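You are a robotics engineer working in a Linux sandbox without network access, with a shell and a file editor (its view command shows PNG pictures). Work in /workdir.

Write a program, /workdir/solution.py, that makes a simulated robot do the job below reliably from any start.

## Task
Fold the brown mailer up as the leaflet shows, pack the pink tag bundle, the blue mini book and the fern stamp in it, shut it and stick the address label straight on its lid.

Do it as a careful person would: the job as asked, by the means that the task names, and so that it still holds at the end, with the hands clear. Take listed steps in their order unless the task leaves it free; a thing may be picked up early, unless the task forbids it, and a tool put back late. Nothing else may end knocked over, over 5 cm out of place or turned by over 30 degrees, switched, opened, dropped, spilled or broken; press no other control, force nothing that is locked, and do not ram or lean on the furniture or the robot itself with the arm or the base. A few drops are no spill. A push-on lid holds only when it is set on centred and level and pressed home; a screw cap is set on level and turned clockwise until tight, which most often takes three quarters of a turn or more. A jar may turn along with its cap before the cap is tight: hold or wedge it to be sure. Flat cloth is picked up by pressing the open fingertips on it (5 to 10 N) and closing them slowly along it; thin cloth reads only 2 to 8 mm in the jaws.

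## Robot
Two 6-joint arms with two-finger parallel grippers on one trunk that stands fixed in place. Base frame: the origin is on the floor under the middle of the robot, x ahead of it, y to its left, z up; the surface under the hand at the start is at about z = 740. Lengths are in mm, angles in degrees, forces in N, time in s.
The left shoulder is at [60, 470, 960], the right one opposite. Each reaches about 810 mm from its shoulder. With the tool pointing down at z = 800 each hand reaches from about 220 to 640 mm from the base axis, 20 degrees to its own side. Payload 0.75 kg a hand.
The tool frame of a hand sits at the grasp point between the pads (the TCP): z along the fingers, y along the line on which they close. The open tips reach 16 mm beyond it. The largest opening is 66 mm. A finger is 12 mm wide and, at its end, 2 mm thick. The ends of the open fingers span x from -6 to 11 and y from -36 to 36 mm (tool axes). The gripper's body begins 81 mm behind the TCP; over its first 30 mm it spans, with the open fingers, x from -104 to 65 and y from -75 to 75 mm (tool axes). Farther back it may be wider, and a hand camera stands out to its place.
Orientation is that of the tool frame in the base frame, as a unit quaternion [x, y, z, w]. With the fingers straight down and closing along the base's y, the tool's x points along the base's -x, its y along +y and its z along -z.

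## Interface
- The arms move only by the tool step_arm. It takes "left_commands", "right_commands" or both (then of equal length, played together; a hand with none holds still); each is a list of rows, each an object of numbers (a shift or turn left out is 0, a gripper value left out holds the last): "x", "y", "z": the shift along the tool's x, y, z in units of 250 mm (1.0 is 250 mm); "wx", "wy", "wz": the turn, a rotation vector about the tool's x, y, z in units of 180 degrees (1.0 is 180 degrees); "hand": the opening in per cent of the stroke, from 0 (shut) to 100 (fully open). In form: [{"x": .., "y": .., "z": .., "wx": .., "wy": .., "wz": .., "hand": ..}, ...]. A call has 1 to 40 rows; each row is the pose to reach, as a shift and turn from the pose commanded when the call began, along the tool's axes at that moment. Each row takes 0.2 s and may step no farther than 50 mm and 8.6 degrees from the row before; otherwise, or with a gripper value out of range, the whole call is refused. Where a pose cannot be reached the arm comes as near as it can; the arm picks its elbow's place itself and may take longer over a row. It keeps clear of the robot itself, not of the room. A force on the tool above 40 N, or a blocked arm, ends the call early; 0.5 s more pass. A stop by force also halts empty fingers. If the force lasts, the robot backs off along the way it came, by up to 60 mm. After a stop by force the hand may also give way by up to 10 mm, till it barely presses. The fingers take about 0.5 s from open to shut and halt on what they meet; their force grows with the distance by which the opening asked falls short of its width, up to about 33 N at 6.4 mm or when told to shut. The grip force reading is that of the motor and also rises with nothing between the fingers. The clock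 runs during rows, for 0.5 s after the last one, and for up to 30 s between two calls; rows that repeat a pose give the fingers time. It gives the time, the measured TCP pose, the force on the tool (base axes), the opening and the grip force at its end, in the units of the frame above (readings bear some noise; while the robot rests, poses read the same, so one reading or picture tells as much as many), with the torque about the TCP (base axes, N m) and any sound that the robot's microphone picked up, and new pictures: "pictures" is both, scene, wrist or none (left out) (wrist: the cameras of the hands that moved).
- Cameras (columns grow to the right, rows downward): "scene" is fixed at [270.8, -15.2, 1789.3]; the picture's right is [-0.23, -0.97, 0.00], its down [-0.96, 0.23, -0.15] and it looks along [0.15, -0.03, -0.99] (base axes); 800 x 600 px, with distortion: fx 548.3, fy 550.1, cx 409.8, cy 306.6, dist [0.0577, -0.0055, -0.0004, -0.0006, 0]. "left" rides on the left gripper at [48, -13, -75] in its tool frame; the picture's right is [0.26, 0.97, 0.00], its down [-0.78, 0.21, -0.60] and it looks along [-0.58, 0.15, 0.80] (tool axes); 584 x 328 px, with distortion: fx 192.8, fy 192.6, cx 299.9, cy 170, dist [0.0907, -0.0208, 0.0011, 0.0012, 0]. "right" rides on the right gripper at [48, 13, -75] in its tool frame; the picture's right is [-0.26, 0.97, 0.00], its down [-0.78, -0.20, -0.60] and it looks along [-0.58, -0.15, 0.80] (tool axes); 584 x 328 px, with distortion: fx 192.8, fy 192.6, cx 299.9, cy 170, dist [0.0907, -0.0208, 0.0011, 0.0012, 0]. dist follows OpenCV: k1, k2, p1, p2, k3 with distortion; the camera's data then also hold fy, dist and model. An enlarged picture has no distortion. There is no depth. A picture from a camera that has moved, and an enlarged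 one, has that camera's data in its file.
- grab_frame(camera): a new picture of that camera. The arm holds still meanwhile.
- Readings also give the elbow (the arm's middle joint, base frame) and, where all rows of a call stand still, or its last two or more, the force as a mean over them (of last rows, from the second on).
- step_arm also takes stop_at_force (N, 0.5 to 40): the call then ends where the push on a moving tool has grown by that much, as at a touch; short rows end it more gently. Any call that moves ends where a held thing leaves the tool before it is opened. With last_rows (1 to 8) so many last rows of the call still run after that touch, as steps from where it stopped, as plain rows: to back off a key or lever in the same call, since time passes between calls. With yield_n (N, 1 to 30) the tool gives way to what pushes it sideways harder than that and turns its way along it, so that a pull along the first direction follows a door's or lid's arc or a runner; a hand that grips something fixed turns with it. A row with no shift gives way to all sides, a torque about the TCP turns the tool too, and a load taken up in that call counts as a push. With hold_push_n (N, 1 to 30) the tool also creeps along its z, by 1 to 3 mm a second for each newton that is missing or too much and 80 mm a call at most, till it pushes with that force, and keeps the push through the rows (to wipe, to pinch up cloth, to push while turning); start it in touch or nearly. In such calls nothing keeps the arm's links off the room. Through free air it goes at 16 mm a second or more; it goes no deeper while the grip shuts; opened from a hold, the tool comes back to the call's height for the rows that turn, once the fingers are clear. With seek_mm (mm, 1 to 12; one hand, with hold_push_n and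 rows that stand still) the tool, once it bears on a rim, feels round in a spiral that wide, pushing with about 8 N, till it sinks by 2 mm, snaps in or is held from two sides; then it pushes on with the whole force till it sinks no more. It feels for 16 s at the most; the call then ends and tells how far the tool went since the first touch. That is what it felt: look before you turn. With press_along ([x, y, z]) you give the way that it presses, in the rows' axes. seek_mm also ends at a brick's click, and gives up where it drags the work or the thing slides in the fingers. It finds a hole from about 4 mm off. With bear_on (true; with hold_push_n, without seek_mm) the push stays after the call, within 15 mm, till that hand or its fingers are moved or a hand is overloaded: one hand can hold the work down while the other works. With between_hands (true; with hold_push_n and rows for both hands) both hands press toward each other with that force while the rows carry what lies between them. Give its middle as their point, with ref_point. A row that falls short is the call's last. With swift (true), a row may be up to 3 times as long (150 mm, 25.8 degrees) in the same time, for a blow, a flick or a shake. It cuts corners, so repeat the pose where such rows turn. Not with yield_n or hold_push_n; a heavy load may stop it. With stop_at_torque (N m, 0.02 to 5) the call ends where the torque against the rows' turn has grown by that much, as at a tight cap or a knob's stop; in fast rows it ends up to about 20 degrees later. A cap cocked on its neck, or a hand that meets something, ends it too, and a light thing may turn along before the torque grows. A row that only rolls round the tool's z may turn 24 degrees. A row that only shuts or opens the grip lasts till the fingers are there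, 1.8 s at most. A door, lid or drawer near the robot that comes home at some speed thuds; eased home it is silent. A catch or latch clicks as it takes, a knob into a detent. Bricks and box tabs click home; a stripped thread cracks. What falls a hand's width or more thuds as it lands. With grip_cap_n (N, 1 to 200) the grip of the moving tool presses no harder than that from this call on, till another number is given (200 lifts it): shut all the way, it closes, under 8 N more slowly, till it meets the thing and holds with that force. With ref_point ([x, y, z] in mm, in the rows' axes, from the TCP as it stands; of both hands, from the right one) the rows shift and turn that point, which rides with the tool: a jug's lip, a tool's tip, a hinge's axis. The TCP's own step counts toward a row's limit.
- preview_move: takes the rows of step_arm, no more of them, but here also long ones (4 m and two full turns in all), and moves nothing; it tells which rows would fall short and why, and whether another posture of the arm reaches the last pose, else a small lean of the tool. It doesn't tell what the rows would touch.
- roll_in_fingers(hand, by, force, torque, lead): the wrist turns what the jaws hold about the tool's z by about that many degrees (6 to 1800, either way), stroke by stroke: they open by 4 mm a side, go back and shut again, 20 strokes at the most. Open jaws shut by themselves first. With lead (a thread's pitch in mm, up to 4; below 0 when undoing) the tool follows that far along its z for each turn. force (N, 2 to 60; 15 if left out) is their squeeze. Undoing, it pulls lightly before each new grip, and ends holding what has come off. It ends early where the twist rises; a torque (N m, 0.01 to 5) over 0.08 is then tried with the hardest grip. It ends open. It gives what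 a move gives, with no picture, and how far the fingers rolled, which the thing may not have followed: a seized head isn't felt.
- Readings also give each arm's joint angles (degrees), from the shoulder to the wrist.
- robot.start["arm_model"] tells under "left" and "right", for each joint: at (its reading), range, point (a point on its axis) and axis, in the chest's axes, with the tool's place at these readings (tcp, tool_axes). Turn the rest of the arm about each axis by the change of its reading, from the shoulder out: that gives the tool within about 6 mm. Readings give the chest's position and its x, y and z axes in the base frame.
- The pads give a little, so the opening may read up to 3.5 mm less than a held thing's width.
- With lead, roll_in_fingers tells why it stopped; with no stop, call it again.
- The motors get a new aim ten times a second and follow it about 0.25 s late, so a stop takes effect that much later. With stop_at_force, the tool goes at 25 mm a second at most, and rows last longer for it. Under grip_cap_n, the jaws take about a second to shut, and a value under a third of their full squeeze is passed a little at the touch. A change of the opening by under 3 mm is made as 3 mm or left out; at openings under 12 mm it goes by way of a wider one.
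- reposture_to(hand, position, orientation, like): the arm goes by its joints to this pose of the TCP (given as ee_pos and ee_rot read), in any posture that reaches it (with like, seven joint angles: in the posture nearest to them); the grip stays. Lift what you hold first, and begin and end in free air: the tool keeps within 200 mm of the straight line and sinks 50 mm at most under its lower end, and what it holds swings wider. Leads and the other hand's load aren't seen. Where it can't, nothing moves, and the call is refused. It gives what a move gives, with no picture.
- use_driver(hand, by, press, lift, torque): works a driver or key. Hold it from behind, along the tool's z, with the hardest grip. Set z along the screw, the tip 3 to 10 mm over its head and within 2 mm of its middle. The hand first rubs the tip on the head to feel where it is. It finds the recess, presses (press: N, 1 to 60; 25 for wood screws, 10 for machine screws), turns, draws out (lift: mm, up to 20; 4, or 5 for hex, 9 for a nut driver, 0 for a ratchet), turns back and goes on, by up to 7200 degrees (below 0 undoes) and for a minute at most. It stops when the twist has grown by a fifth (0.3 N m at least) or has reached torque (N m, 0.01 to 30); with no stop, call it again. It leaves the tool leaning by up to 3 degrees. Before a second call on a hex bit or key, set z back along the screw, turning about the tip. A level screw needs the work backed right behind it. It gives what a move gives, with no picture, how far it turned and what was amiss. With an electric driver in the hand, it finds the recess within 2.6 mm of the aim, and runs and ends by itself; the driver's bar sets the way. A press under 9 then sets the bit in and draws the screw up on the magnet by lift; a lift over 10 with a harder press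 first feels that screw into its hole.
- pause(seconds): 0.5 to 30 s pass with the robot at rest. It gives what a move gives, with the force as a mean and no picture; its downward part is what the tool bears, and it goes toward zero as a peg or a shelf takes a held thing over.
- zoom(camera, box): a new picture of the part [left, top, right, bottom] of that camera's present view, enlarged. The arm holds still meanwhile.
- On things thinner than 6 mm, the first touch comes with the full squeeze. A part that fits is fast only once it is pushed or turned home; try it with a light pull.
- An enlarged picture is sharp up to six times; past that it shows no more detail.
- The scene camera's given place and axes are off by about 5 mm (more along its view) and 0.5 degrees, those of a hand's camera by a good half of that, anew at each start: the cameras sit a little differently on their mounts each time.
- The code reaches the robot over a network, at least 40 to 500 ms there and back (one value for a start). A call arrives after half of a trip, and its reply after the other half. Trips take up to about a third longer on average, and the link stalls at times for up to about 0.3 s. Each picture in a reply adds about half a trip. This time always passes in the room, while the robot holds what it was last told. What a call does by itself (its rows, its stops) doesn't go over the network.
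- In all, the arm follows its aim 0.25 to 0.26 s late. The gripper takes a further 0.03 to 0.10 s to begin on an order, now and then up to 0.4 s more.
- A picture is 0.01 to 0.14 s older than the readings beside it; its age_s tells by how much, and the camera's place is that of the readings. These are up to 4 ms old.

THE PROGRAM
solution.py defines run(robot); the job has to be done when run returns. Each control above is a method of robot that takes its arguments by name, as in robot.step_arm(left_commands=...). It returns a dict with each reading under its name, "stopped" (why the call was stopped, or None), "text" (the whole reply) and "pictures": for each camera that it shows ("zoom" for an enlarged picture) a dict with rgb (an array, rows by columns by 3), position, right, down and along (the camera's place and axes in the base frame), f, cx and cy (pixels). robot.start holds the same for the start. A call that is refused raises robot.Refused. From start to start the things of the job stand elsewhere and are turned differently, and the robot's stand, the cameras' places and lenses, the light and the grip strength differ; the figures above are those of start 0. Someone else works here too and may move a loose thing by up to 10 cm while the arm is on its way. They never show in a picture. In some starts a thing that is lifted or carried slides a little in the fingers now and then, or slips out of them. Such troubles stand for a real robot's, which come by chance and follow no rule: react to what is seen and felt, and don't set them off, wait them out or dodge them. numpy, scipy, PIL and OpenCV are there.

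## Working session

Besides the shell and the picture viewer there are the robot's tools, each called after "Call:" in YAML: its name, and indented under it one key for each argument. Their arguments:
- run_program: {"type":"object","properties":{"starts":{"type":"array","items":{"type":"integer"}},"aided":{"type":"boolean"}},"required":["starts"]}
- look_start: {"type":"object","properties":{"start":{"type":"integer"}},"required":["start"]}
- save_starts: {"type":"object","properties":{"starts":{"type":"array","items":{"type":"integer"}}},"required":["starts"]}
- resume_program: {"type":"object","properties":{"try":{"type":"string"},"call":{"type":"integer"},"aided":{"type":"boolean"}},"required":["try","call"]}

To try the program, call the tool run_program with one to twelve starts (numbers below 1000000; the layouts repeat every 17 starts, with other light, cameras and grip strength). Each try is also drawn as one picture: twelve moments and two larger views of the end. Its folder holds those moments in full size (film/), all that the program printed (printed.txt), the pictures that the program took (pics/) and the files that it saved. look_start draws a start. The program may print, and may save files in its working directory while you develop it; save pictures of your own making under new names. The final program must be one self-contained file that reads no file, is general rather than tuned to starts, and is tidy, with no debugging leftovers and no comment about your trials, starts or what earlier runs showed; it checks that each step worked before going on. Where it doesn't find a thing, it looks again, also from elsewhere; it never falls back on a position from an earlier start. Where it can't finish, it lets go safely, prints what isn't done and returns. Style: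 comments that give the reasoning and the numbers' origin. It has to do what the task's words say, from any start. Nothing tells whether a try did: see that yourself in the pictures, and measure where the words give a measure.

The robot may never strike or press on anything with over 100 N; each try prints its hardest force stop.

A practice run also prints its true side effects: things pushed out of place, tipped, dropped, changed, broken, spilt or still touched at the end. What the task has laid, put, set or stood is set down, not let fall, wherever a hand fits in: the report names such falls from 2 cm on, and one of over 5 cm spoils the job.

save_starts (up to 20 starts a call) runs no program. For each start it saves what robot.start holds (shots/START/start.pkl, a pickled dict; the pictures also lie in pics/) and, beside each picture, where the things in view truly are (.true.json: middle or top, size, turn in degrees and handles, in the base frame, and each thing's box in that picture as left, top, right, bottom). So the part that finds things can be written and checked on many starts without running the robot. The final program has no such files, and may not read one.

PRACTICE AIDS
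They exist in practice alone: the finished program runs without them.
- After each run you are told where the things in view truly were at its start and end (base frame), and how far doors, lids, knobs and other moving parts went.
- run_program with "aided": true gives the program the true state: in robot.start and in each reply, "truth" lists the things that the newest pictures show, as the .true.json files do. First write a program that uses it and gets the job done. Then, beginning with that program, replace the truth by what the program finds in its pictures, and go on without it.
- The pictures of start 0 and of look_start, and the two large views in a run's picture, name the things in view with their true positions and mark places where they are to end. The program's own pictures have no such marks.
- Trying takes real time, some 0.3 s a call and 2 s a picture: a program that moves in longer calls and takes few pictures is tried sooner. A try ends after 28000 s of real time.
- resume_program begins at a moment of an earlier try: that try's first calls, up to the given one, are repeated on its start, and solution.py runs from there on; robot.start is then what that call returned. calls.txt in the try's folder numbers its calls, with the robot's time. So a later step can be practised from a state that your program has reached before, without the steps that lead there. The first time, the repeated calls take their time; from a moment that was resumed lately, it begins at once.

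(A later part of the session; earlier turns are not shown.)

View /workdir/view/all0.png

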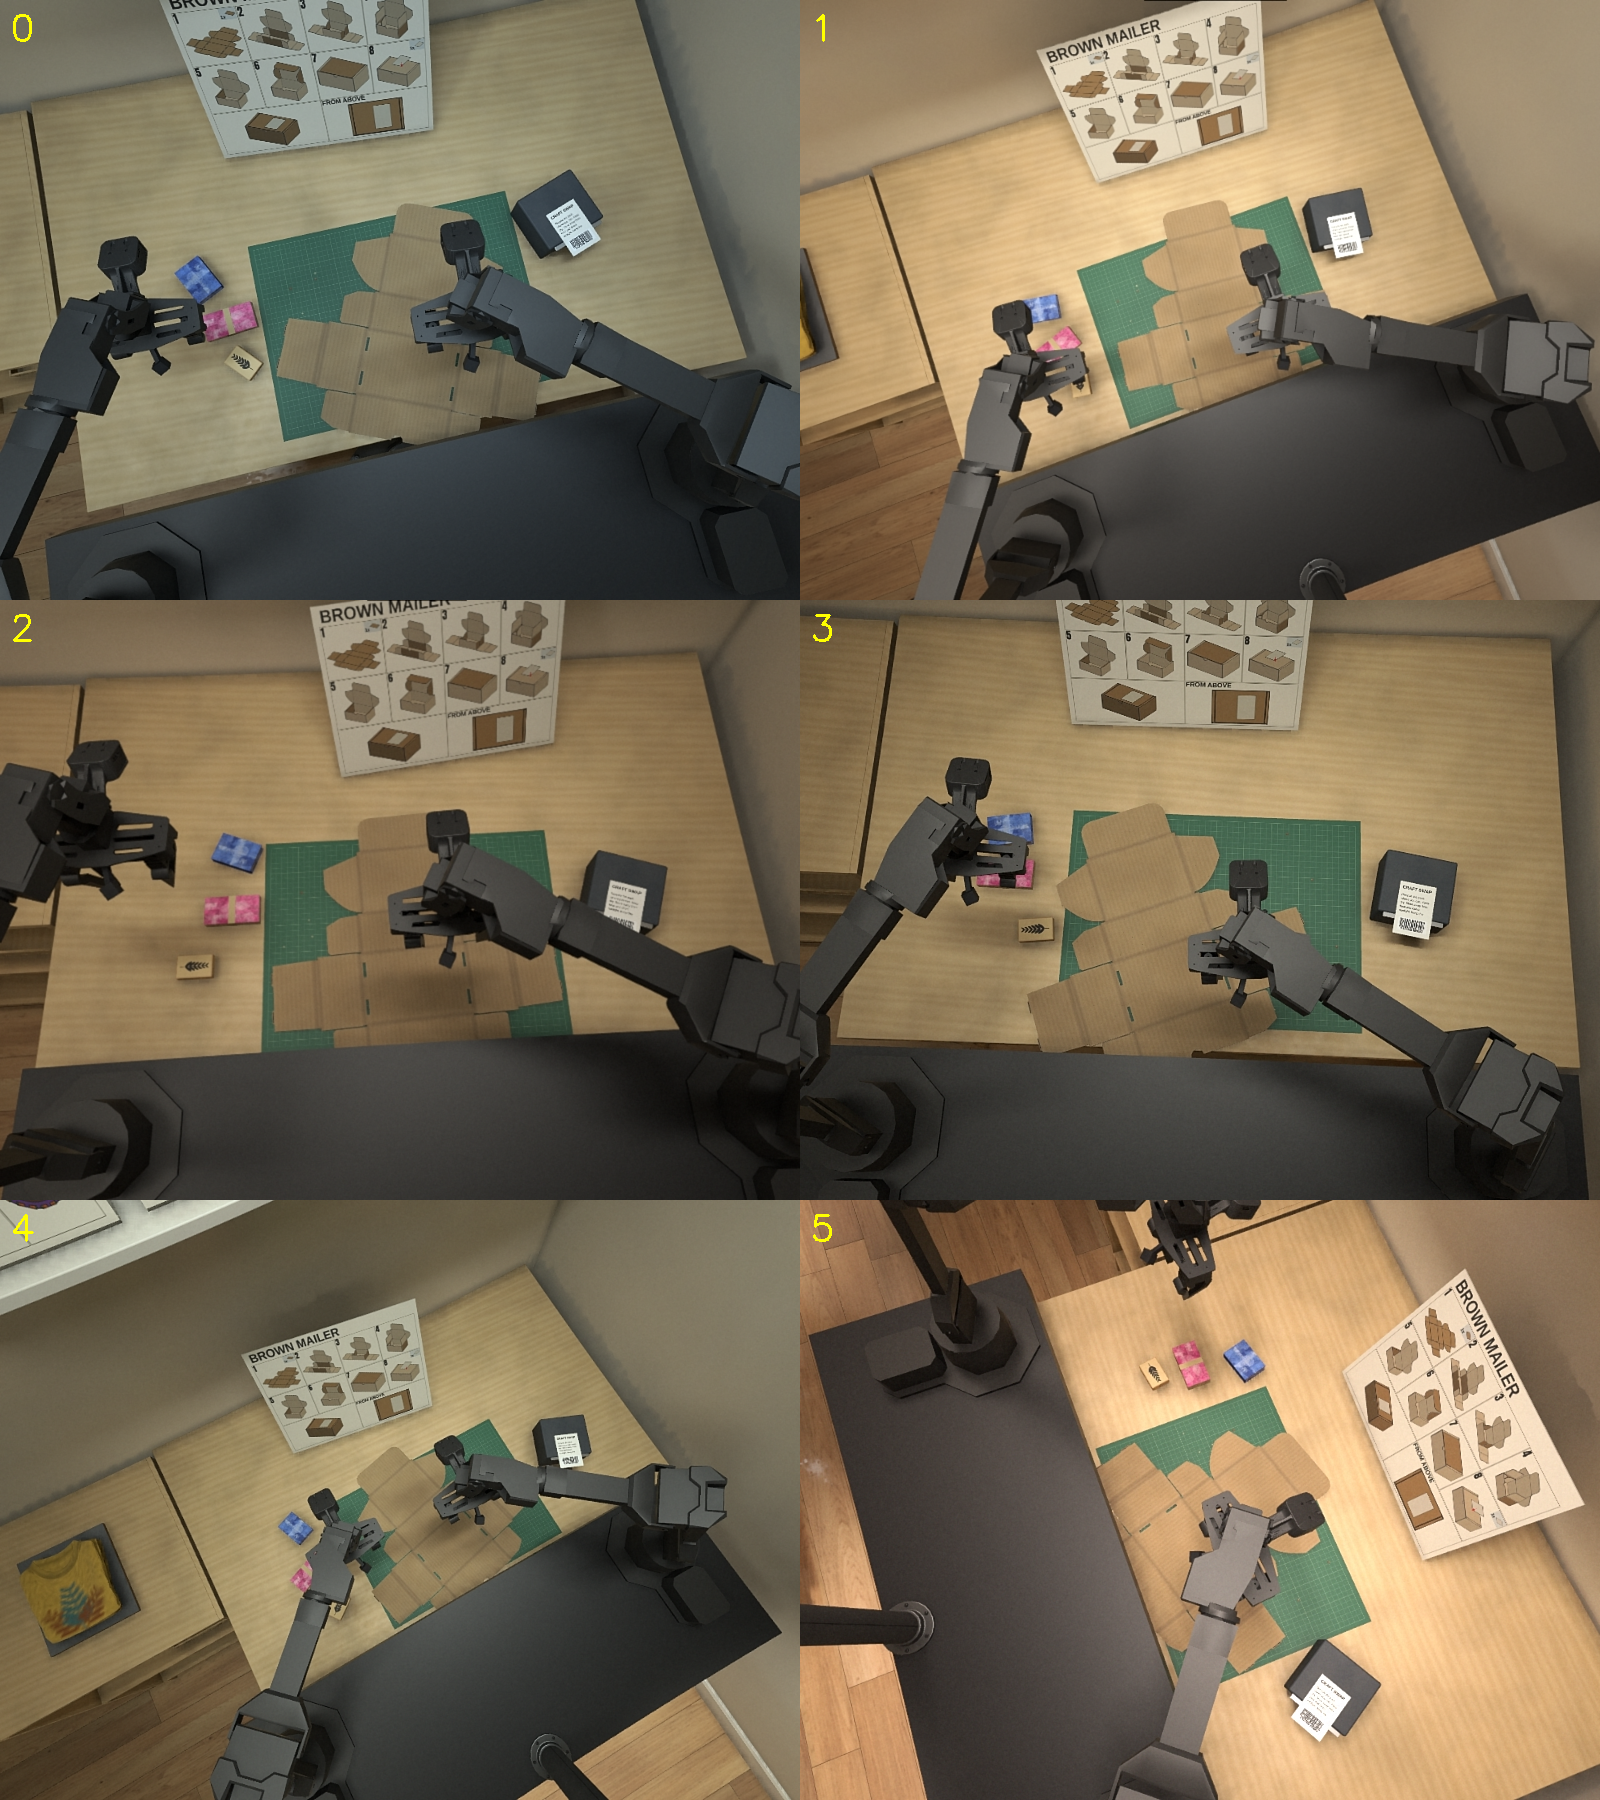

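View /workdir/view/all1.png

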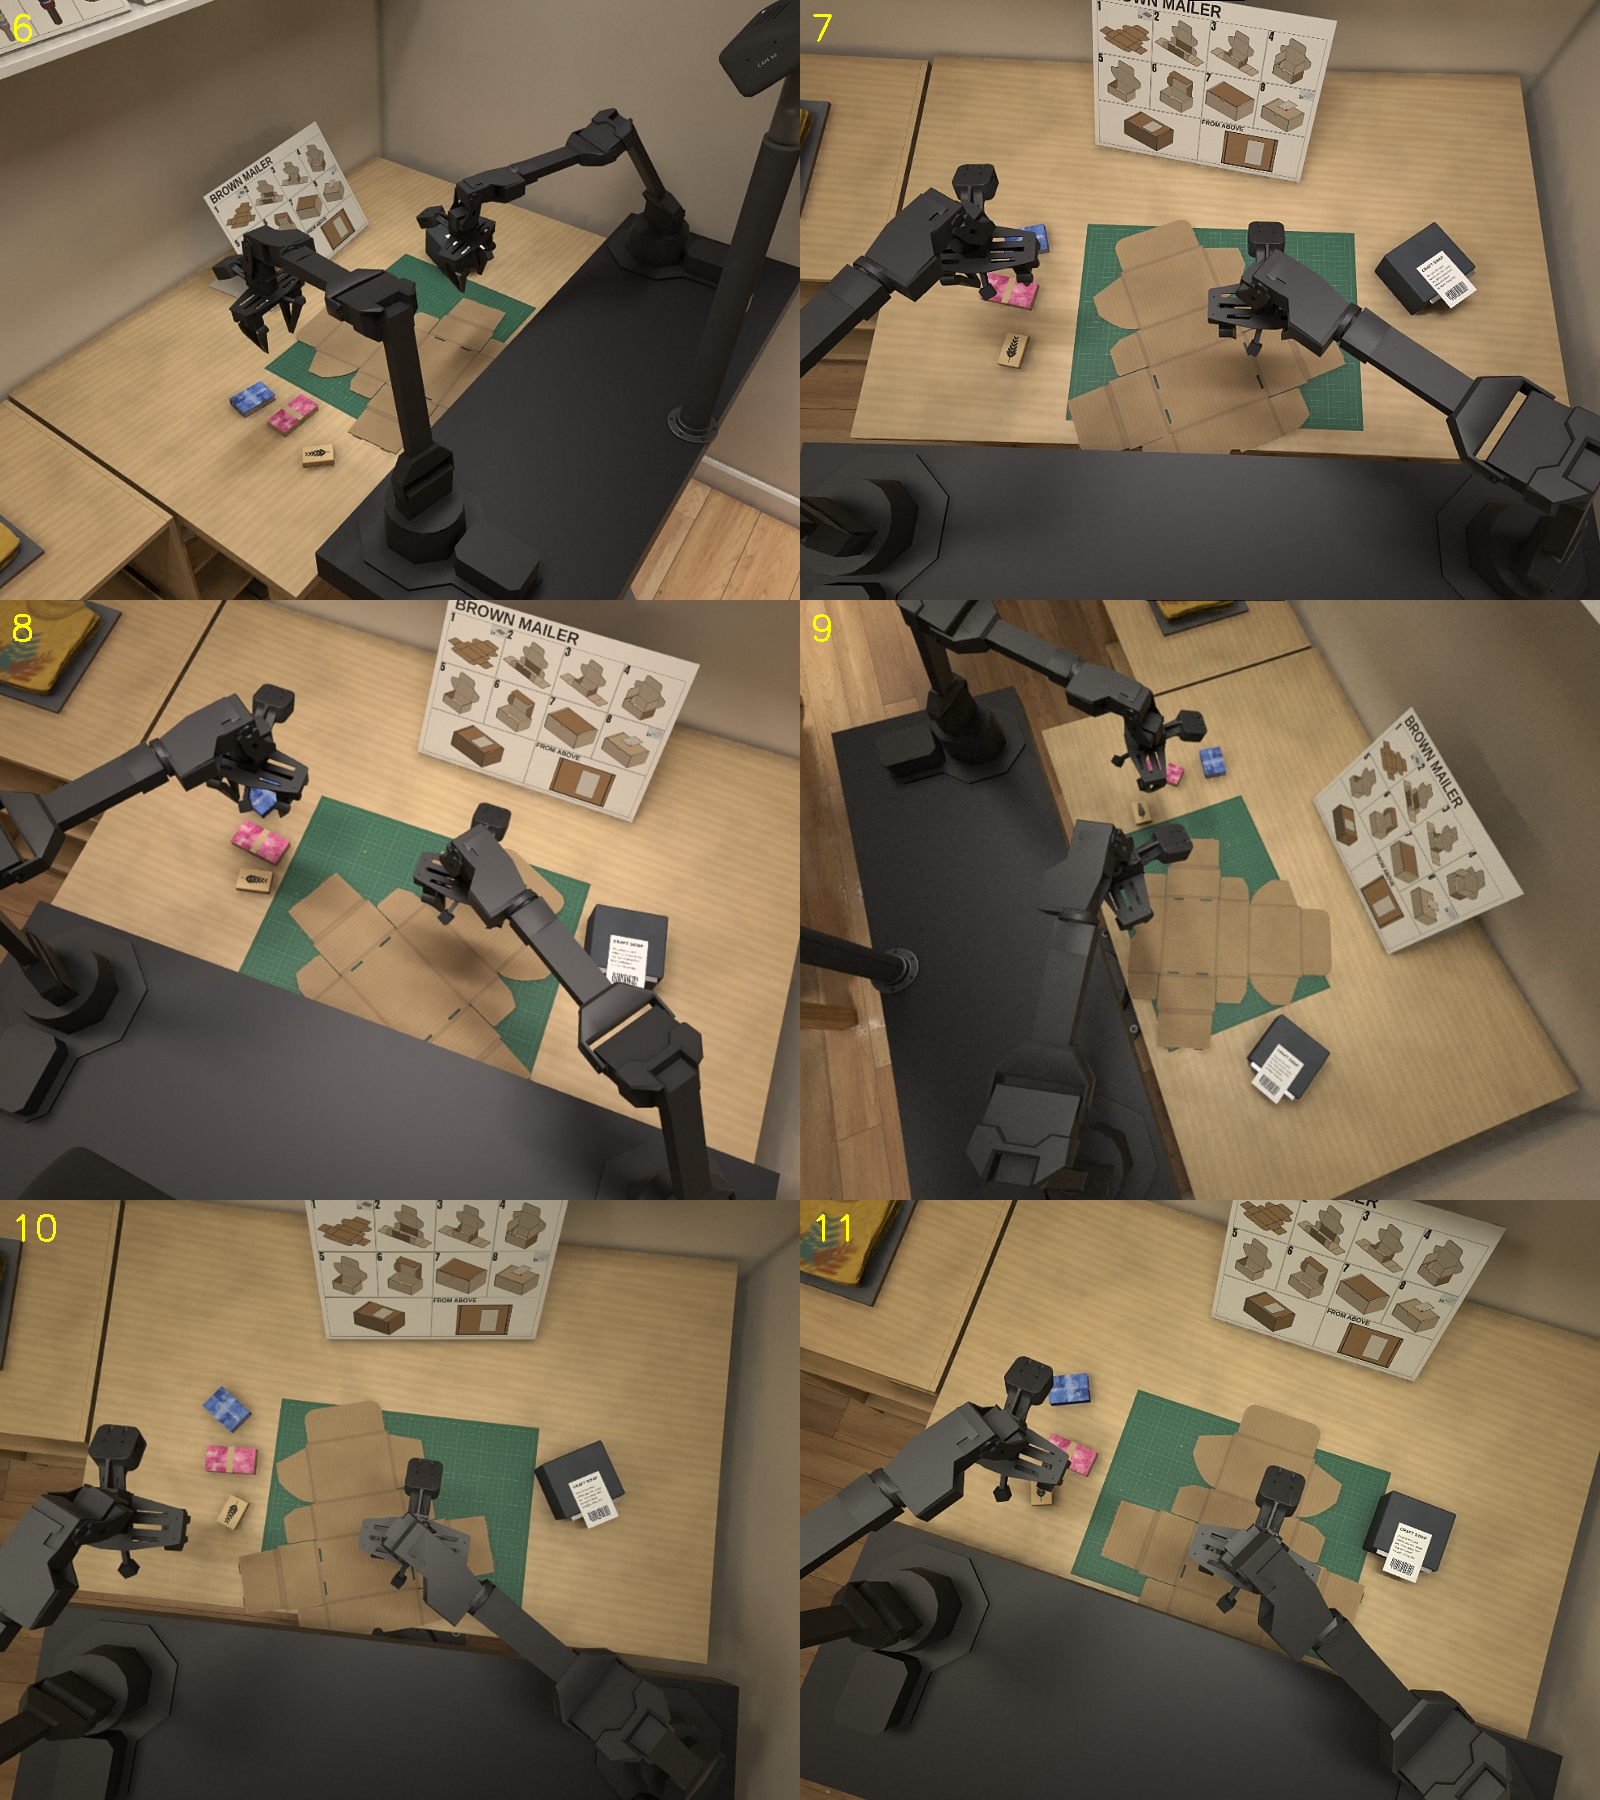

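View /workdir/view/all2.png

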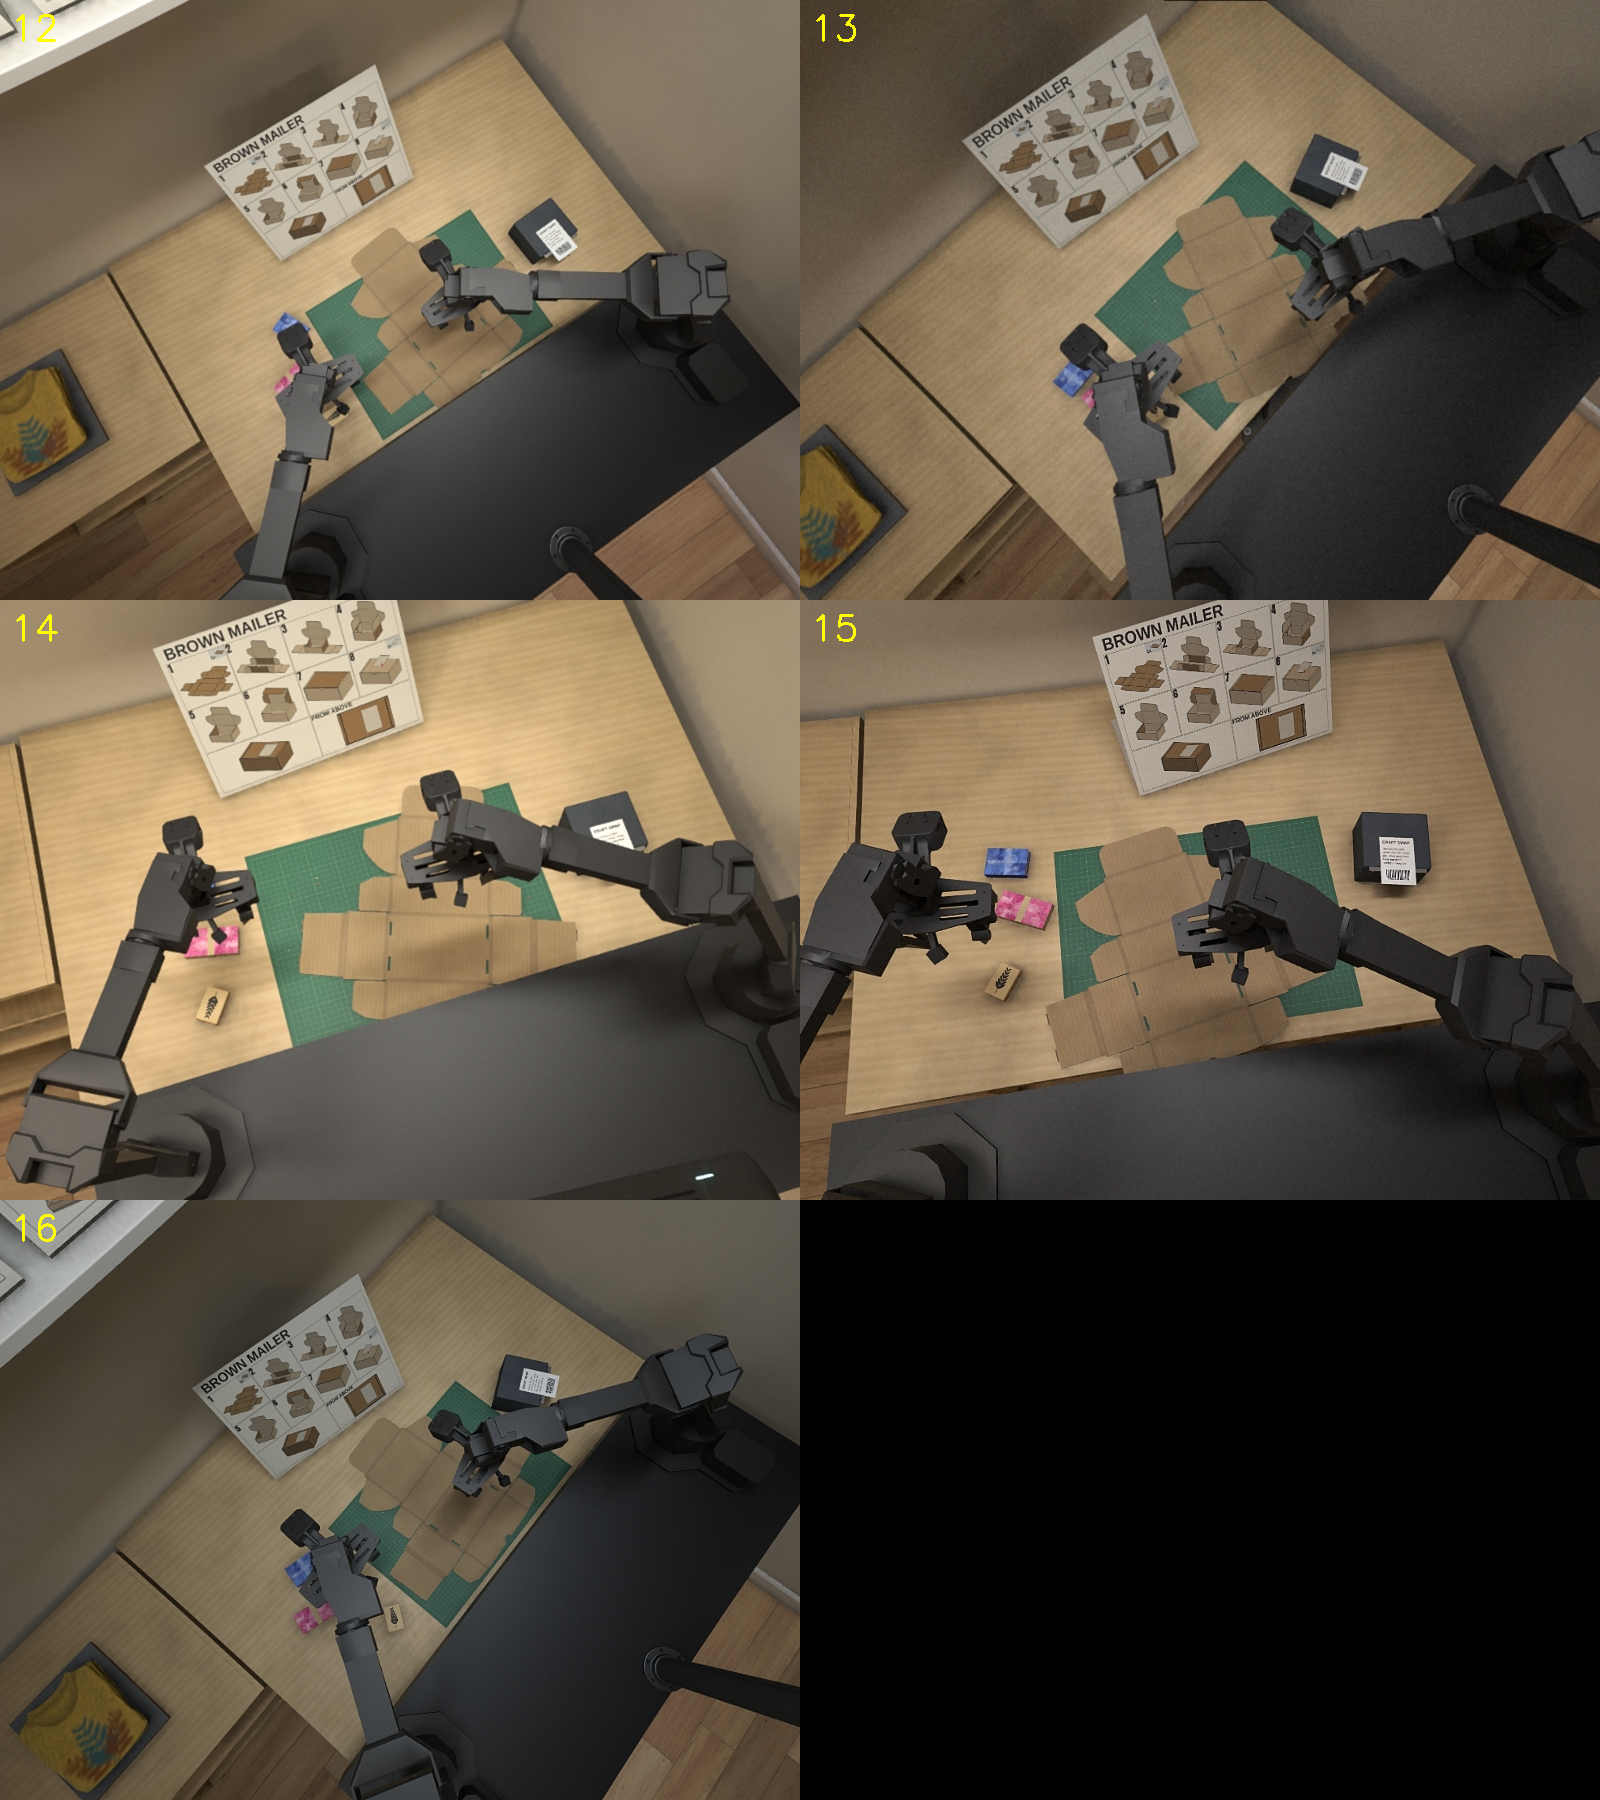

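```bash
cd /workdir && python3 -c "
import json,pickle,numpy as np
names=set()
for s in range(17):
    T={}
    for c in ['scene','left','right']:
        for t in json.load(open(f'shots/{s}/pics/000_{c}.true.json'))['things']:
            T[t['name']]=t; names.add(t['name'])
    d=pickle.load(open(f'shots/{s}/start.pkl','rb'))
    p=d['pictures']['scene']
    print(s,'cam',p['position'],p['f'],'chest',d['chest position'])
    for n in ['brown mailer','pink tag bundle','blue mini book','fern stamp','address label']:
        if n in T: print('   ',n,T[n]['centre'],T[n]['size'],T[n]['yaw'],T[n]['tilt'])
print(names)
"
cat > solution.py <<'EOF'
import numpy as np, cv2, pickle
from scipy.spatial.transform import Rotation as Rot
def run(robot):
    s=robot.start
    for side,p in (('left',[250,520,1100]),('right',[250,-520,1100])):
        r=robot.reposture_to(hand=side,position=p,orientation=[0,1,0,0])
        print(r['text'])
    r=robot.grab_frame(camera='scene')
    print(r.keys())
    print(r.get('truth'))
    for box in ([230,0,440,157],[140,0,340,150],[240,0,340,75],[330,0,450,90],[240,180,580,450],[250,290,400,402],[430,310,580,422],[330,190,530,340],[490,160,630,265],[160,240,300,390]):
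        r=robot.zoom(camera='scene',box=box)
        print({k:(v if k!='rgb' else v.shape) for k,v in r['pictures']['zoom'].items()})
EOF
```

```text
0 cam [ 270.8  -15.2 1789.3] 548.3 chest [-0.1, 0.1, 960.0]
    brown mailer [313.0, -26.0, 741.0] [186.0, 123.0, 3.0] -113.0 0
    pink tag bundle [476.0, 286.0, 748.0] [95.0, 50.0, 16.0] -85.0 0
    blue mini book [567.0, 329.0, 748.0] [76.0, 54.0, 16.0] -153.0 0
    fern stamp [393.0, 274.0, 748.0] [60.0, 40.0, 17.0] 42.0 0
    address label [495.0, -374.0, 815.0] [60.0, 90.0, 0.0] -71.0 0
1 cam [ 286.3   63.  1817. ] 467.6 chest [-0.1, 0.0, 960.0]
    brown mailer [297.0, 7.0, 741.0] [186.0, 123.0, 3.0] -95.0 0
    pink tag bundle [409.0, 372.0, 748.0] [95.0, 50.0, 16.0] -71.0 0
    blue mini book [505.0, 379.0, 748.0] [76.0, 54.0, 16.0] -99.0 0
    fern stamp [319.0, 349.0, 748.0] [60.0, 40.0, 17.0] -8.0 0
    address label [422.0, -306.0, 815.0] [60.0, 90.0, 0.0] -98.0 0
2 cam [  70.2   43.9 1791.8] 616.4 chest [-0.0, -0.1, 959.9]
    brown mailer [288.0, 17.0, 741.0] [186.0, 123.0, 3.0] -87.0 0
    pink tag bundle [434.0, 333.0, 748.0] [95.0, 50.0, 16.0] -90.0 0
    blue mini book [545.0, 329.0, 748.0] [76.0, 54.0, 16.0] 68.0 0
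    fern stamp [336.0, 392.0, 748.0] [60.0, 40.0, 17.0] -90.0 0
    address label [378.0, -333.0, 815.0] [60.0, 90.0, 0.0] -109.0 0
3 cam [  95.   -33.7 2120.3] 803.8 chest [-0.1, -0.1, 959.9]
    brown mailer [312.0, 33.0, 741.0] [186.0, 123.0, 3.0] -69.0 0
    pink tag bundle [489.0, 337.0, 748.0] [95.0, 50.0, 16.0] -91.0 0
    blue mini book [568.0, 337.0, 748.0] [76.0, 54.0, 16.0] -81.0 0
    fern stamp [389.0, 274.0, 748.0] [60.0, 40.0, 17.0] 96.0 0
    address label [434.0, -364.0, 815.0] [60.0, 90.0, 0.0] -100.0 0
4 cam [ 238.4   98.7 1851.6] 411.0 chest [0.1, -0.1, 960.0]
    brown mailer [301.0, -63.0, 741.0] [186.0, 123.0, 3.0] -77.0 0
    pink tag bundle [423.0, 306.0, 748.0] [95.0, 50.0, 16.0] -69.0 0
    blue mini book [547.0, 287.0, 748.0] [76.0, 54.0, 16.0] 21.0 0
    fern stamp [307.0, 278.0, 748.0] [60.0, 40.0, 17.0] -53.0 0
    address label [362.0, -446.0, 815.0] [60.0, 90.0, 0.0] -112.0 0
5 cam [ 270.2 -204.6 1812.8] 551.6 chest [0.2, -0.1, 960.0]
    brown mailer [280.0, -38.0, 741.0] [186.0, 123.0, 3.0] -74.0 0
    pink tag bundle [434.0, 328.0, 748.0] [95.0, 50.0, 16.0] -90.0 0
    blue mini book [542.0, 295.0, 748.0] [76.0, 54.0, 16.0] 105.0 0
    fern stamp [354.0, 337.0, 748.0] [60.0, 40.0, 17.0] -81.0 0
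    address label [403.0, -382.0, 815.0] [60.0, 90.0, 0.0] -60.0 0
6 cam [-376.7 1106.7 1936.6] 803.8 chest [0.0, 0.2, 959.8]
    brown mailer [317.0, 68.0, 741.0] [186.0, 123.0, 3.0] -85.0 0
    pink tag bundle [465.0, 350.0, 748.0] [95.0, 50.0, 16.0] -93.0 0
    blue mini book [562.0, 365.0, 748.0] [76.0, 54.0, 16.0] -102.0 0
    fern stamp [355.0, 401.0, 748.0] [60.0, 40.0, 17.0] 43.0 0
    address label [463.0, -277.0, 815.0] [60.0, 90.0, 0.0] -118.0 0
7 cam [  79.8  -24.2 1827.4] 610.6 chest [0.1, -0.1, 960.1]
    brown mailer [311.0, -17.0, 741.0] [186.0, 123.0, 3.0] -67.0 0
    pink tag bundle [466.0, 357.0, 748.0] [95.0, 50.0, 16.0] -101.0 0
    blue mini book [568.0, 340.0, 748.0] [76.0, 54.0, 16.0] -75.0 0
    fern stamp [354.0, 334.0, 748.0] [60.0, 40.0, 17.0] -9.0 0
    address label [494.0, -429.0, 815.0] [60.0, 90.0, 0.0] -53.0 0
8 cam [ -89.3 -142.3 2055.4] 803.8 chest [-0.1, 0.1, 959.9]
    brown mailer [266.0, 2.0, 741.0] [186.0, 123.0, 3.0] -117.0 0
    pink tag bundle [432.0, 343.0, 748.0] [95.0, 50.0, 16.0] -98.0 0
    blue mini book [527.0, 372.0, 748.0] [76.0, 54.0, 16.0] 157.0 0
    fern stamp [359.0, 321.0, 748.0] [60.0, 40.0, 17.0] -77.0 0
    address label [412.0, -326.0, 815.0] [60.0, 90.0, 0.0] -81.0 0
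9 cam [ 296.7 -388.1 1776.1] 466.3 chest [0.1, -0.2, 960.0]
    brown mailer [366.0, -118.0, 741.0] [186.0, 123.0, 3.0] -114.0 0
    pink tag bundle [452.0, 308.0, 748.0] [95.0, 50.0, 16.0] 137.0 0
    blue mini book [579.0, 289.0, 748.0] [76.0, 54.0, 16.0] 81.0 0
    fern stamp [362.0, 216.0, 748.0] [60.0, 40.0, 17.0] 84.0 0
    address label [424.0, -454.0, 815.0] [60.0, 90.0, 0.0] -60.0 0
10 cam [ 341.5  -11.5 1812.7] 545.0 chest [-0.0, 0.0, 960.0]
    brown mailer [306.0, 71.0, 741.0] [186.0, 123.0, 3.0] -74.0 0
    pink tag bundle [478.0, 359.0, 748.0] [95.0, 50.0, 16.0] -87.0 0
    blue mini book [577.0, 381.0, 748.0] [76.0, 54.0, 16.0] -126.0 0
    fern stamp [377.0, 341.0, 748.0] [60.0, 40.0, 17.0] 160.0 0
    address label [474.0, -335.0, 815.0] [60.0, 90.0, 0.0] -61.0 0
11 cam [ 253.5   31.2 1816.8] 561.7 chest [-0.3, 0.0, 959.9]
    brown mailer [289.0, -8.0, 741.0] [186.0, 123.0, 3.0] -91.0 0
    pink tag bundle [397.0, 358.0, 748.0] [95.0, 50.0, 16.0] -95.0 0
    blue mini book [518.0, 405.0, 748.0] [76.0, 54.0, 16.0] 115.0 0
    fern stamp [317.0, 384.0, 748.0] [60.0, 40.0, 17.0] 22.0 0
    address label [415.0, -287.0, 815.0] [60.0, 90.0, 0.0] -93.0 0
12 cam [ 272.    99.2 1838.1] 426.4 chest [0.2, 0.2, 960.0]
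    brown mailer [314.0, -55.0, 741.0] [186.0, 123.0, 3.0] -82.0 0
    pink tag bundle [429.0, 337.0, 748.0] [95.0, 50.0, 16.0] -74.0 0
    blue mini book [544.0, 279.0, 748.0] [76.0, 54.0, 16.0] -156.0 0
    fern stamp [301.0, 296.0, 748.0] [60.0, 40.0, 17.0] 91.0 0
    address label [360.0, -397.0, 815.0] [60.0, 90.0, 0.0] -87.0 0
13 cam [ 294.1  181.  1792.5] 462.3 chest [-0.1, 0.1, 959.8]
    brown mailer [314.0, -12.0, 741.0] [186.0, 123.0, 3.0] -112.0 0
    pink tag bundle [476.0, 329.0, 748.0] [95.0, 50.0, 16.0] -91.0 0
    blue mini book [547.0, 353.0, 748.0] [76.0, 54.0, 16.0] -86.0 0
    fern stamp [371.0, 286.0, 748.0] [60.0, 40.0, 17.0] -13.0 0
    address label [408.0, -386.0, 815.0] [60.0, 90.0, 0.0] -73.0 0
14 cam [ -90.2  133.1 2125.2] 803.8 chest [-0.0, 0.1, 960.1]
    brown mailer [291.0, -12.0, 741.0] [186.0, 123.0, 3.0] -109.0 0
    pink tag bundle [417.0, 371.0, 748.0] [95.0, 50.0, 16.0] 78.0 0
    blue mini book [528.0, 382.0, 748.0] [76.0, 54.0, 16.0] -106.0 0
    fern stamp [305.0, 394.0, 748.0] [60.0, 40.0, 17.0] 147.0 0
    address label [356.0, -355.0, 815.0] [60.0, 90.0, 0.0] -91.0 0
15 cam [  94.    57.1 1770. ] 583.0 chest [-0.1, 0.2, 959.9]
    brown mailer [310.0, 61.0, 741.0] [186.0, 123.0, 3.0] -79.0 0
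    pink tag bundle [501.0, 339.0, 748.0] [95.0, 50.0, 16.0] -115.0 0
    blue mini book [600.0, 365.0, 748.0] [76.0, 54.0, 16.0] 80.0 0
    fern stamp [373.0, 380.0, 748.0] [60.0, 40.0, 17.0] -32.0 0
    address label [467.0, -340.0, 815.0] [60.0, 90.0, 0.0] -101.0 0
16 cam [ 287.8  224.6 1820.4] 435.2 chest [0.1, 0.3, 960.0]
    brown mailer [332.0, -29.0, 741.0] [186.0, 123.0, 3.0] -87.0 0
    pink tag bundle [447.0, 401.0, 748.0] [95.0, 50.0, 16.0] -108.0 0
    blue mini book [540.0, 340.0, 748.0] [76.0, 54.0, 16.0] 75.0 0
    fern stamp [297.0, 290.0, 748.0] [60.0, 40.0, 17.0] -36.0 0
    address label [380.0, -379.0, 815.0] [60.0, 90.0, 0.0] -65.0 0
{'brown mailer right outer wall', 'brown mailer inside', 'address label', 'brown mailer front wall', 'pink tag bundle', 'brown mailer left lid wing', 'brown mailer left back ear', 'brown mailer left front ear', 'brown mailer tuck flap', 'blue mini book', 'brown mailer lid', 'brown mailer left outer wall', 'brown mailer', 'brown mailer back wall', 'brown mailer right wall top', 'brown mailer right lid wing', 'brown mailer left inner wall', 'fern stamp', 'brown mailer right front ear', 'brown mailer right inner wall', 'brown mailer left wall top', 'brown mailer right back ear'}
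```

Call:
run_program:
  starts: [0]
  aided: true

```text
start 0: the program ran to its end; ended at 6 s after 13 calls; force stops 0; side effects: none; picture: runs/002_start0/film.png
truly, at the start (base frame, mm): brown mailer middle [313.0, -26.0, 741.0], turned -113.0 degrees; pink tag bundle middle [476.0, 286.0, 748.0], turned -85.0 degrees; brown mailer inside top [317.0, -27.0, 743.0], turned -113.0 degrees; blue mini book middle [567.0, 329.0, 748.0], turned -153.0 degrees; fern stamp middle [393.0, 274.0, 748.0], turned 42.0 degrees; address label middle [495.0, -374.0, 815.0], turned -71.0 degrees; brown mailer left inner wall middle [394.0, 167.0, 741.0], turned to 0.0 degrees (shut 90.0, open 0.0); brown mailer left wall top middle [379.0, 131.0, 741.0], turned to 0.0 degrees (shut 90.0, open 0.0); brown mailer right back ear middle [357.0, -172.0, 741.0], turned to 0.0 degrees (shut 90.0, open 0.0); brown mailer right outer wall middle [263.0, -146.0, 741.0], turned to 0.0 degrees (shut 90.0, open 0.0); brown mailer back wall middle [404.0, -64.0, 741.0], turned to -0.0 degrees (shut 90.0, open 0.0); brown mailer right wall top middle [248.0, -182.0, 741.0], turned to 0.0 degrees (shut 90.0, open 0.0); brown mailer left outer wall middle [363.0, 94.0, 741.0], turned to 0.0 degrees (shut 90.0, open 0.0); brown mailer right inner wall middle [233.0, -219.0, 741.0], turned to 0.0 degrees (shut 90.0, open 0.0); brown mailer right lid wing middle [451.0, -202.0, 741.0], turned to 0.0 degrees (shut 90.0, open 0.0); brown mailer right front ear middle [179.0, -97.0, 741.0], turned to -0.0 degrees (shut 90.0, open 0.0)
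truly, at the end (base frame, mm): brown mailer middle [313.0, -26.0, 741.0], turned -113.0 degrees; pink tag bundle middle [476.0, 286.0, 748.0], turned -85.0 degrees; brown mailer inside top [317.0, -27.0, 743.0], turned -113.0 degrees; blue mini book middle [567.0, 329.0, 748.0], turned -153.0 degrees; fern stamp middle [393.0, 274.0, 748.0], turned 42.0 degrees; address label middle [495.0, -374.0, 815.0], turned -71.0 degrees
truly, parts that move: brown mailer left inner wall turns from 90 (shut) to 0 (open) degrees: 0 at the start, 0 to 0 on the way, 0 at the end; brown mailer left wall top turns from 90 (shut) to 0 (open) degrees: 0 at the start, 0 to 0 on the way, 0 at the end; brown mailer right back ear turns from 90 (shut) to 0 (open) degrees: 0 at the start, 0 to 0 on the way, 0 at the end; brown mailer right outer wall turns from 90 (shut) to 0 (open) degrees: 0 at the start, 0 to 0 on the way, 0 at the end; brown mailer back wall turns from 90 (shut) to 0 (open) degrees: -0 at the start, -0 to -0 on the way, -0 at the end; brown mailer right wall top turns from 90 (shut) to 0 (open) degrees: 0 at the start, 0 to 0 on the way, 0 at the end; brown mailer left outer wall turns from 90 (shut) to 0 (open) degrees: 0 at the start, 0 to 0 on the way, 0 at the end; brown mailer right inner wall turns from 90 (shut) to 0 (open) degrees: 0 at the start, 0 to 0 on the way, 0 at the end
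0.9734,  0.    ]), 'down': array([-0.962 ,  0.2266, -0.1522]), 'along': array([ 0.1482, -0.0349, -0.9883]), 'f': 2108.6, 'cx': 684.1, 'cy': 1158.6, 'age_s': 0.02, 'rgb': (602, 800, 3)}
{'position': array([ 270.8,  -15.2, 1789.3]), 'right': array([-0.2293, -0.9734,  0.    ]), 'down': array([-0.962 ,  0.2266, -0.1522]), 'along': array([ 0.1482, -0.0349, -0.9883]), 'f': 2232.5, 'cx': 1078.5, 'cy': 1223.5, 'age_s': 0.023, 'rgb': (602, 800, 3)}
{'position': array([ 270.8,  -15.2, 1789.3]), 'right': array([-0.2293, -0.9734,  0.    ]), 'down': array([-0.962 ,  0.2266, -0.1522]), 'along': array([ 0.1482, -0.0349, -0.9883]), 'f': 4443.2, 'cx': 1354.5, 'cy': 2437.4, 'age_s': 0.05, 'rgb': (602, 800, 3)}
{'position': array([ 270.8,  -15.2, 1789.3]), 'right': array([-0.2293, -0.9734,  0.    ]), 'down': array([-0.962 ,  0.2266, -0.1522]), 'along': array([ 0.1482, -0.0349, -0.9883]), 'f': 3691.2, 'cx': 531.3, 'cy': 2028.2, 'age_s': 0.02, 'rgb': (602, 800, 3)}
{'position': array([ 270.8,  -15.2, 1789.3]), 'right': array([-0.2293, -0.9734,  0.    ]), 'down': array([-0.962 ,  0.2266, -0.1522]), 'along': array([ 0.1482, -0.0349, -0.9883]), 'f': 1229.5, 'cx': 399.3, 'cy': 282.0, 'age_s': 0.02, 'rgb': (602, 800, 3)}
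{'position': array([ 270.8,  -15.2, 1789.3]), 'right': array([-0.2293, -0.9734,  0.    ]), 'down': array([-0.962 ,  0.2266, -0.1522]), 'along': array([ 0.1482, -0.0349, -0.9883]), 'f': 2939.9, 'cx': 852.3, 'cy': 90.4, 'age_s': 0.047, 'rgb': (602, 800, 3)}
{'position': array([ 270.8,  -15.2, 1789.3]), 'right': array([-0.2293, -0.9734,  0.    ]), 'down': array([-0.962 ,  0.2266, -0.1522]), 'along': array([ 0.1482, -0.0349, -0.9883]), 'f': 2939.9, 'cx': -108.3, 'cy': -15.9, 'age_s': 0.04, 'rgb': (602, 800, 3)}
{'position': array([ 270.8,  -15.2, 1789.3]), 'right': array([-0.2293, -0.9734,  0.    ]), 'down': array([-0.962 ,  0.2266, -0.1522]), 'along': array([ 0.1482, -0.0349, -0.9883]), 'f': 2198.4, 'cx': 319.3, 'cy': 466.3, 'age_s': 0.034, 'rgb': (602, 800, 3)}
{'position': array([ 270.8,  -15.2, 1789.3]), 'right': array([-0.2293, -0.9734,  0.    ]), 'down': array([-0.962 ,  0.2266, -0.1522]), 'along': array([ 0.1482, -0.0349, -0.9883]), 'f': 3161.7, 'cx': -459.8, 'cy': 838.1, 'age_s': 0.047, 'rgb': (602, 800, 3)}
{'position': array([ 270.8,  -15.2, 1789.3]), 'right': array([-0.2293, -0.9734,  0.    ]), 'down': array([-0.962 ,  0.2266, -0.1522]), 'along': array([ 0.1482, -0.0349, -0.9883]), 'f': 2214.3, 'cx': 1119.1, 'cy': 266.9, 'age_s': 0.05, 'rgb': (602, 800, 3)}
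```

```bash
cd /workdir && ls -R runs/002_start0; cat runs/002_start0/calls.txt; head -c 3500 runs/002_start0/printed.txt
```

```text
runs/002_start0:
calls.txt
film
film.png
pics
printed.txt
solution.py

runs/002_start0/film:
00_0s.png
01_0s.png
02_0s.png
03_4s.png
04_4s.png
05_4s.png
06_4s.png
07_4s.png
08_4s.png
09_6s.png
10_6s.png
11_6s.png

runs/002_start0/pics:
000_left.json
000_left.png
000_right.json
000_right.png
000_scene.json
000_scene.png
003_scene.json
003_scene.png
004_zoom.json
004_zoom.png
005_zoom.json
005_zoom.png
006_zoom.json
006_zoom.png
007_zoom.json
007_zoom.png
008_zoom.json
008_zoom.png
009_zoom.json
009_zoom.png
010_zoom.json
010_zoom.png
011_zoom.json
011_zoom.png
012_zoom.json
012_zoom.png
013_zoom.json
013_zoom.png
1 1.7 s reposture_to
2 3.8 s reposture_to
3 3.9 s grab_frame
4 4.1 s zoom
5 4.3 s zoom
6 4.4 s zoom
7 4.6 s zoom
8 4.9 s zoom
9 5.1 s zoom
10 5.2 s zoom
11 5.4 s zoom
12 5.6 s zoom
13 5.7 s zoom
t: 1.7
left_ee_pos: [252.2, 519.2, 1097.4]
left_ee_rot: [-0.001, 1.0, -0.001, -0.006]
left_contact_force: [3.5, -0.6, 3.1]
left_wrist_torque: [-0.02, -0.06, 0.05]
left_gripper_width: 66.1
left_grasp_force: 0.1
left_joint angles: [-14.3, -29.4, 0.0, 110.5, -0.1, 99.7, -14.2]
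left_elbow: [-33.0, 447.0, 1250.9]
right_ee_pos: [336.2, -106.0, 1041.9]
right_ee_rot: [-0.003, 1.0, -0.008, -0.006]
right_contact_force: [3.3, 4.4, 1.7]
right_wrist_torque: [-0.13, 0.01, 0.0]
right_gripper_width: 66.1
right_grasp_force: 0.0
right_joint angles: [52.8, 20.7, 0.0, 65.1, 0.1, 95.4, 52.4]
right_elbow: [158.0, -341.1, 1220.1]
chest position: [-0.1, 0.1, 960.0]
chest axes: [[1.0, 0.0001, 0.0], [-0.0001, 1.0, 0.0], [0.0, 0.0, 1.0]]
t: 3.8
left_ee_pos: [251.9, 519.1, 1097.4]
left_ee_rot: [-0.001, 1.0, -0.001, -0.006]
left_contact_force: [3.3, 0.1, 2.0]
left_wrist_torque: [0.03, -0.07, 0.06]
left_gripper_width: 66.1
left_grasp_force: 0.1
left_joint angles: [-14.3, -29.5, 0.0, 110.5, -0.1, 99.7, -14.2]
left_elbow: [-32.9, 446.2, 1250.9]
right_ee_pos: [252.2, -519.5, 1097.3]
right_ee_rot: [0.0, 1.0, 0.002, -0.005]
right_contact_force: [3.8, -0.4, 2.1]
right_wrist_torque: [0.0, -0.09, -0.07]
right_gripper_width: 66.1
right_grasp_force: 0.1
right_joint angles: [-14.5, -29.5, 0.0, 110.5, 0.0, 99.6, -14.5]
right_elbow: [-33.1, -445.9, 1251.1]
chest position: [-0.1, 0.1, 960.0]
chest axes: [[1.0, -0.0001, 0.0], [0.0001, 1.0, 0.0], [0.0, 0.0, 1.0]]
dict_keys(['stopped', 'text', 'taken', 'truth', 'pictures'])
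[{'name': 'brown mailer', 'centre': [313.0, -26.0, 741.0], 'size': [186.0, 123.0, 3.0], 'yaw': -113.0, 'tilt': 0, 'foot_top_z': [740.0, 743.0]}, {'name': 'pink tag bundle', 'centre': [476.0, 286.0, 748.0], 'size': [95.0, 50.0, 16.0], 'yaw': -85.0, 'tilt': 0, 'foot_top_z': [740.0, 756.0]}, {'name': 'brown mailer inside', 'top': [317.0, -27.0, 743.0], 'size': [142.0, 96.0], 'yaw': -113.0}, {'name': 'blue mini book', 'centre': [567.0, 329.0, 748.0], 'size': [76.0, 54.0, 16.0], 'yaw': -153.0, 'tilt': 0, 'foot_top_z': [740.0, 756.0]}, {'name': 'fern stamp', 'centre': [393.0, 274.0, 748.0], 'size': [60.0, 40.0, 17.0], 'yaw': 42.0, 'tilt': 0, 'foot_top_z': [740.0, 757.0]}, {'name': 'address label', 'centre': [495.0, -374.0, 815.0], 'size': [60.0, 90.0, 0.0], 'yaw': -71.0, 'tilt': 0, 'foot_top_z': [814.0, 816.0]}]
{'position': array([ 270.8,  -15.2, 1789.3]), 'right': array([-0.2293, -0.9734,  0.    ]), 'down': array([-0.962 ,  0.2266, -0.1522]), 'along': array([ 0.1482, -0.0349, -0.9883]), 'f': 2108.6, 'cx': 684.1, 'cy': 1158.6, 'age_s': 0.02, 'rgb': (602, 800, 3)}
{'position': array([ 270.8,  -15.2, 1789.3]), 'right': array([-0.2293, -0.9734,  0.    ]), 'down': array([-0.962 ,  0.2266, -0.1522]), 'along': array([ 0.1482, -0.0349, -0.9883]), 'f': 2232.5, 'cx': 1078.5, 'cy': 1223.5, 'age_s': 0.023, 'rgb': (602, 800, 3)}
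{'position': array([ 270.8,  -15.2, 1789.3]), 'right': array([-0.2293, -0.9734,  0.    ]), 'down': array([-0.962 ,  0.2266, -0.1522]), 'along': array([ 0.1482, -0.0349, -0.9883]), 'f': 4443.2, 'cx': 1354.5, 'cy': 2437.4, 'age_s': 0.05, 'rgb': (602, 800, 3)}
{'position': array([ 270.8,  -15.2, 1789.3]), 'right': array([-0.2293, -0.9734,  0.    ]), 'down': array([-0.962 ,  0.2266, -0.1522]), 'along': array([ 0.1482, -0.0349, -0.9883]), 'f': 3691.2, 'cx': 531.3, 'cy': 2028.2, 'age_s': 0.02, 'rgb': (602, 800, 3)}
{'position': array([ 270.8,  -15.2, 1789.3]), 'right': array([-0.2293, -0.9734,  0.    ]), 'down': array([-0.962 ,  0.2266, -0.1522]), 'along': arra
```

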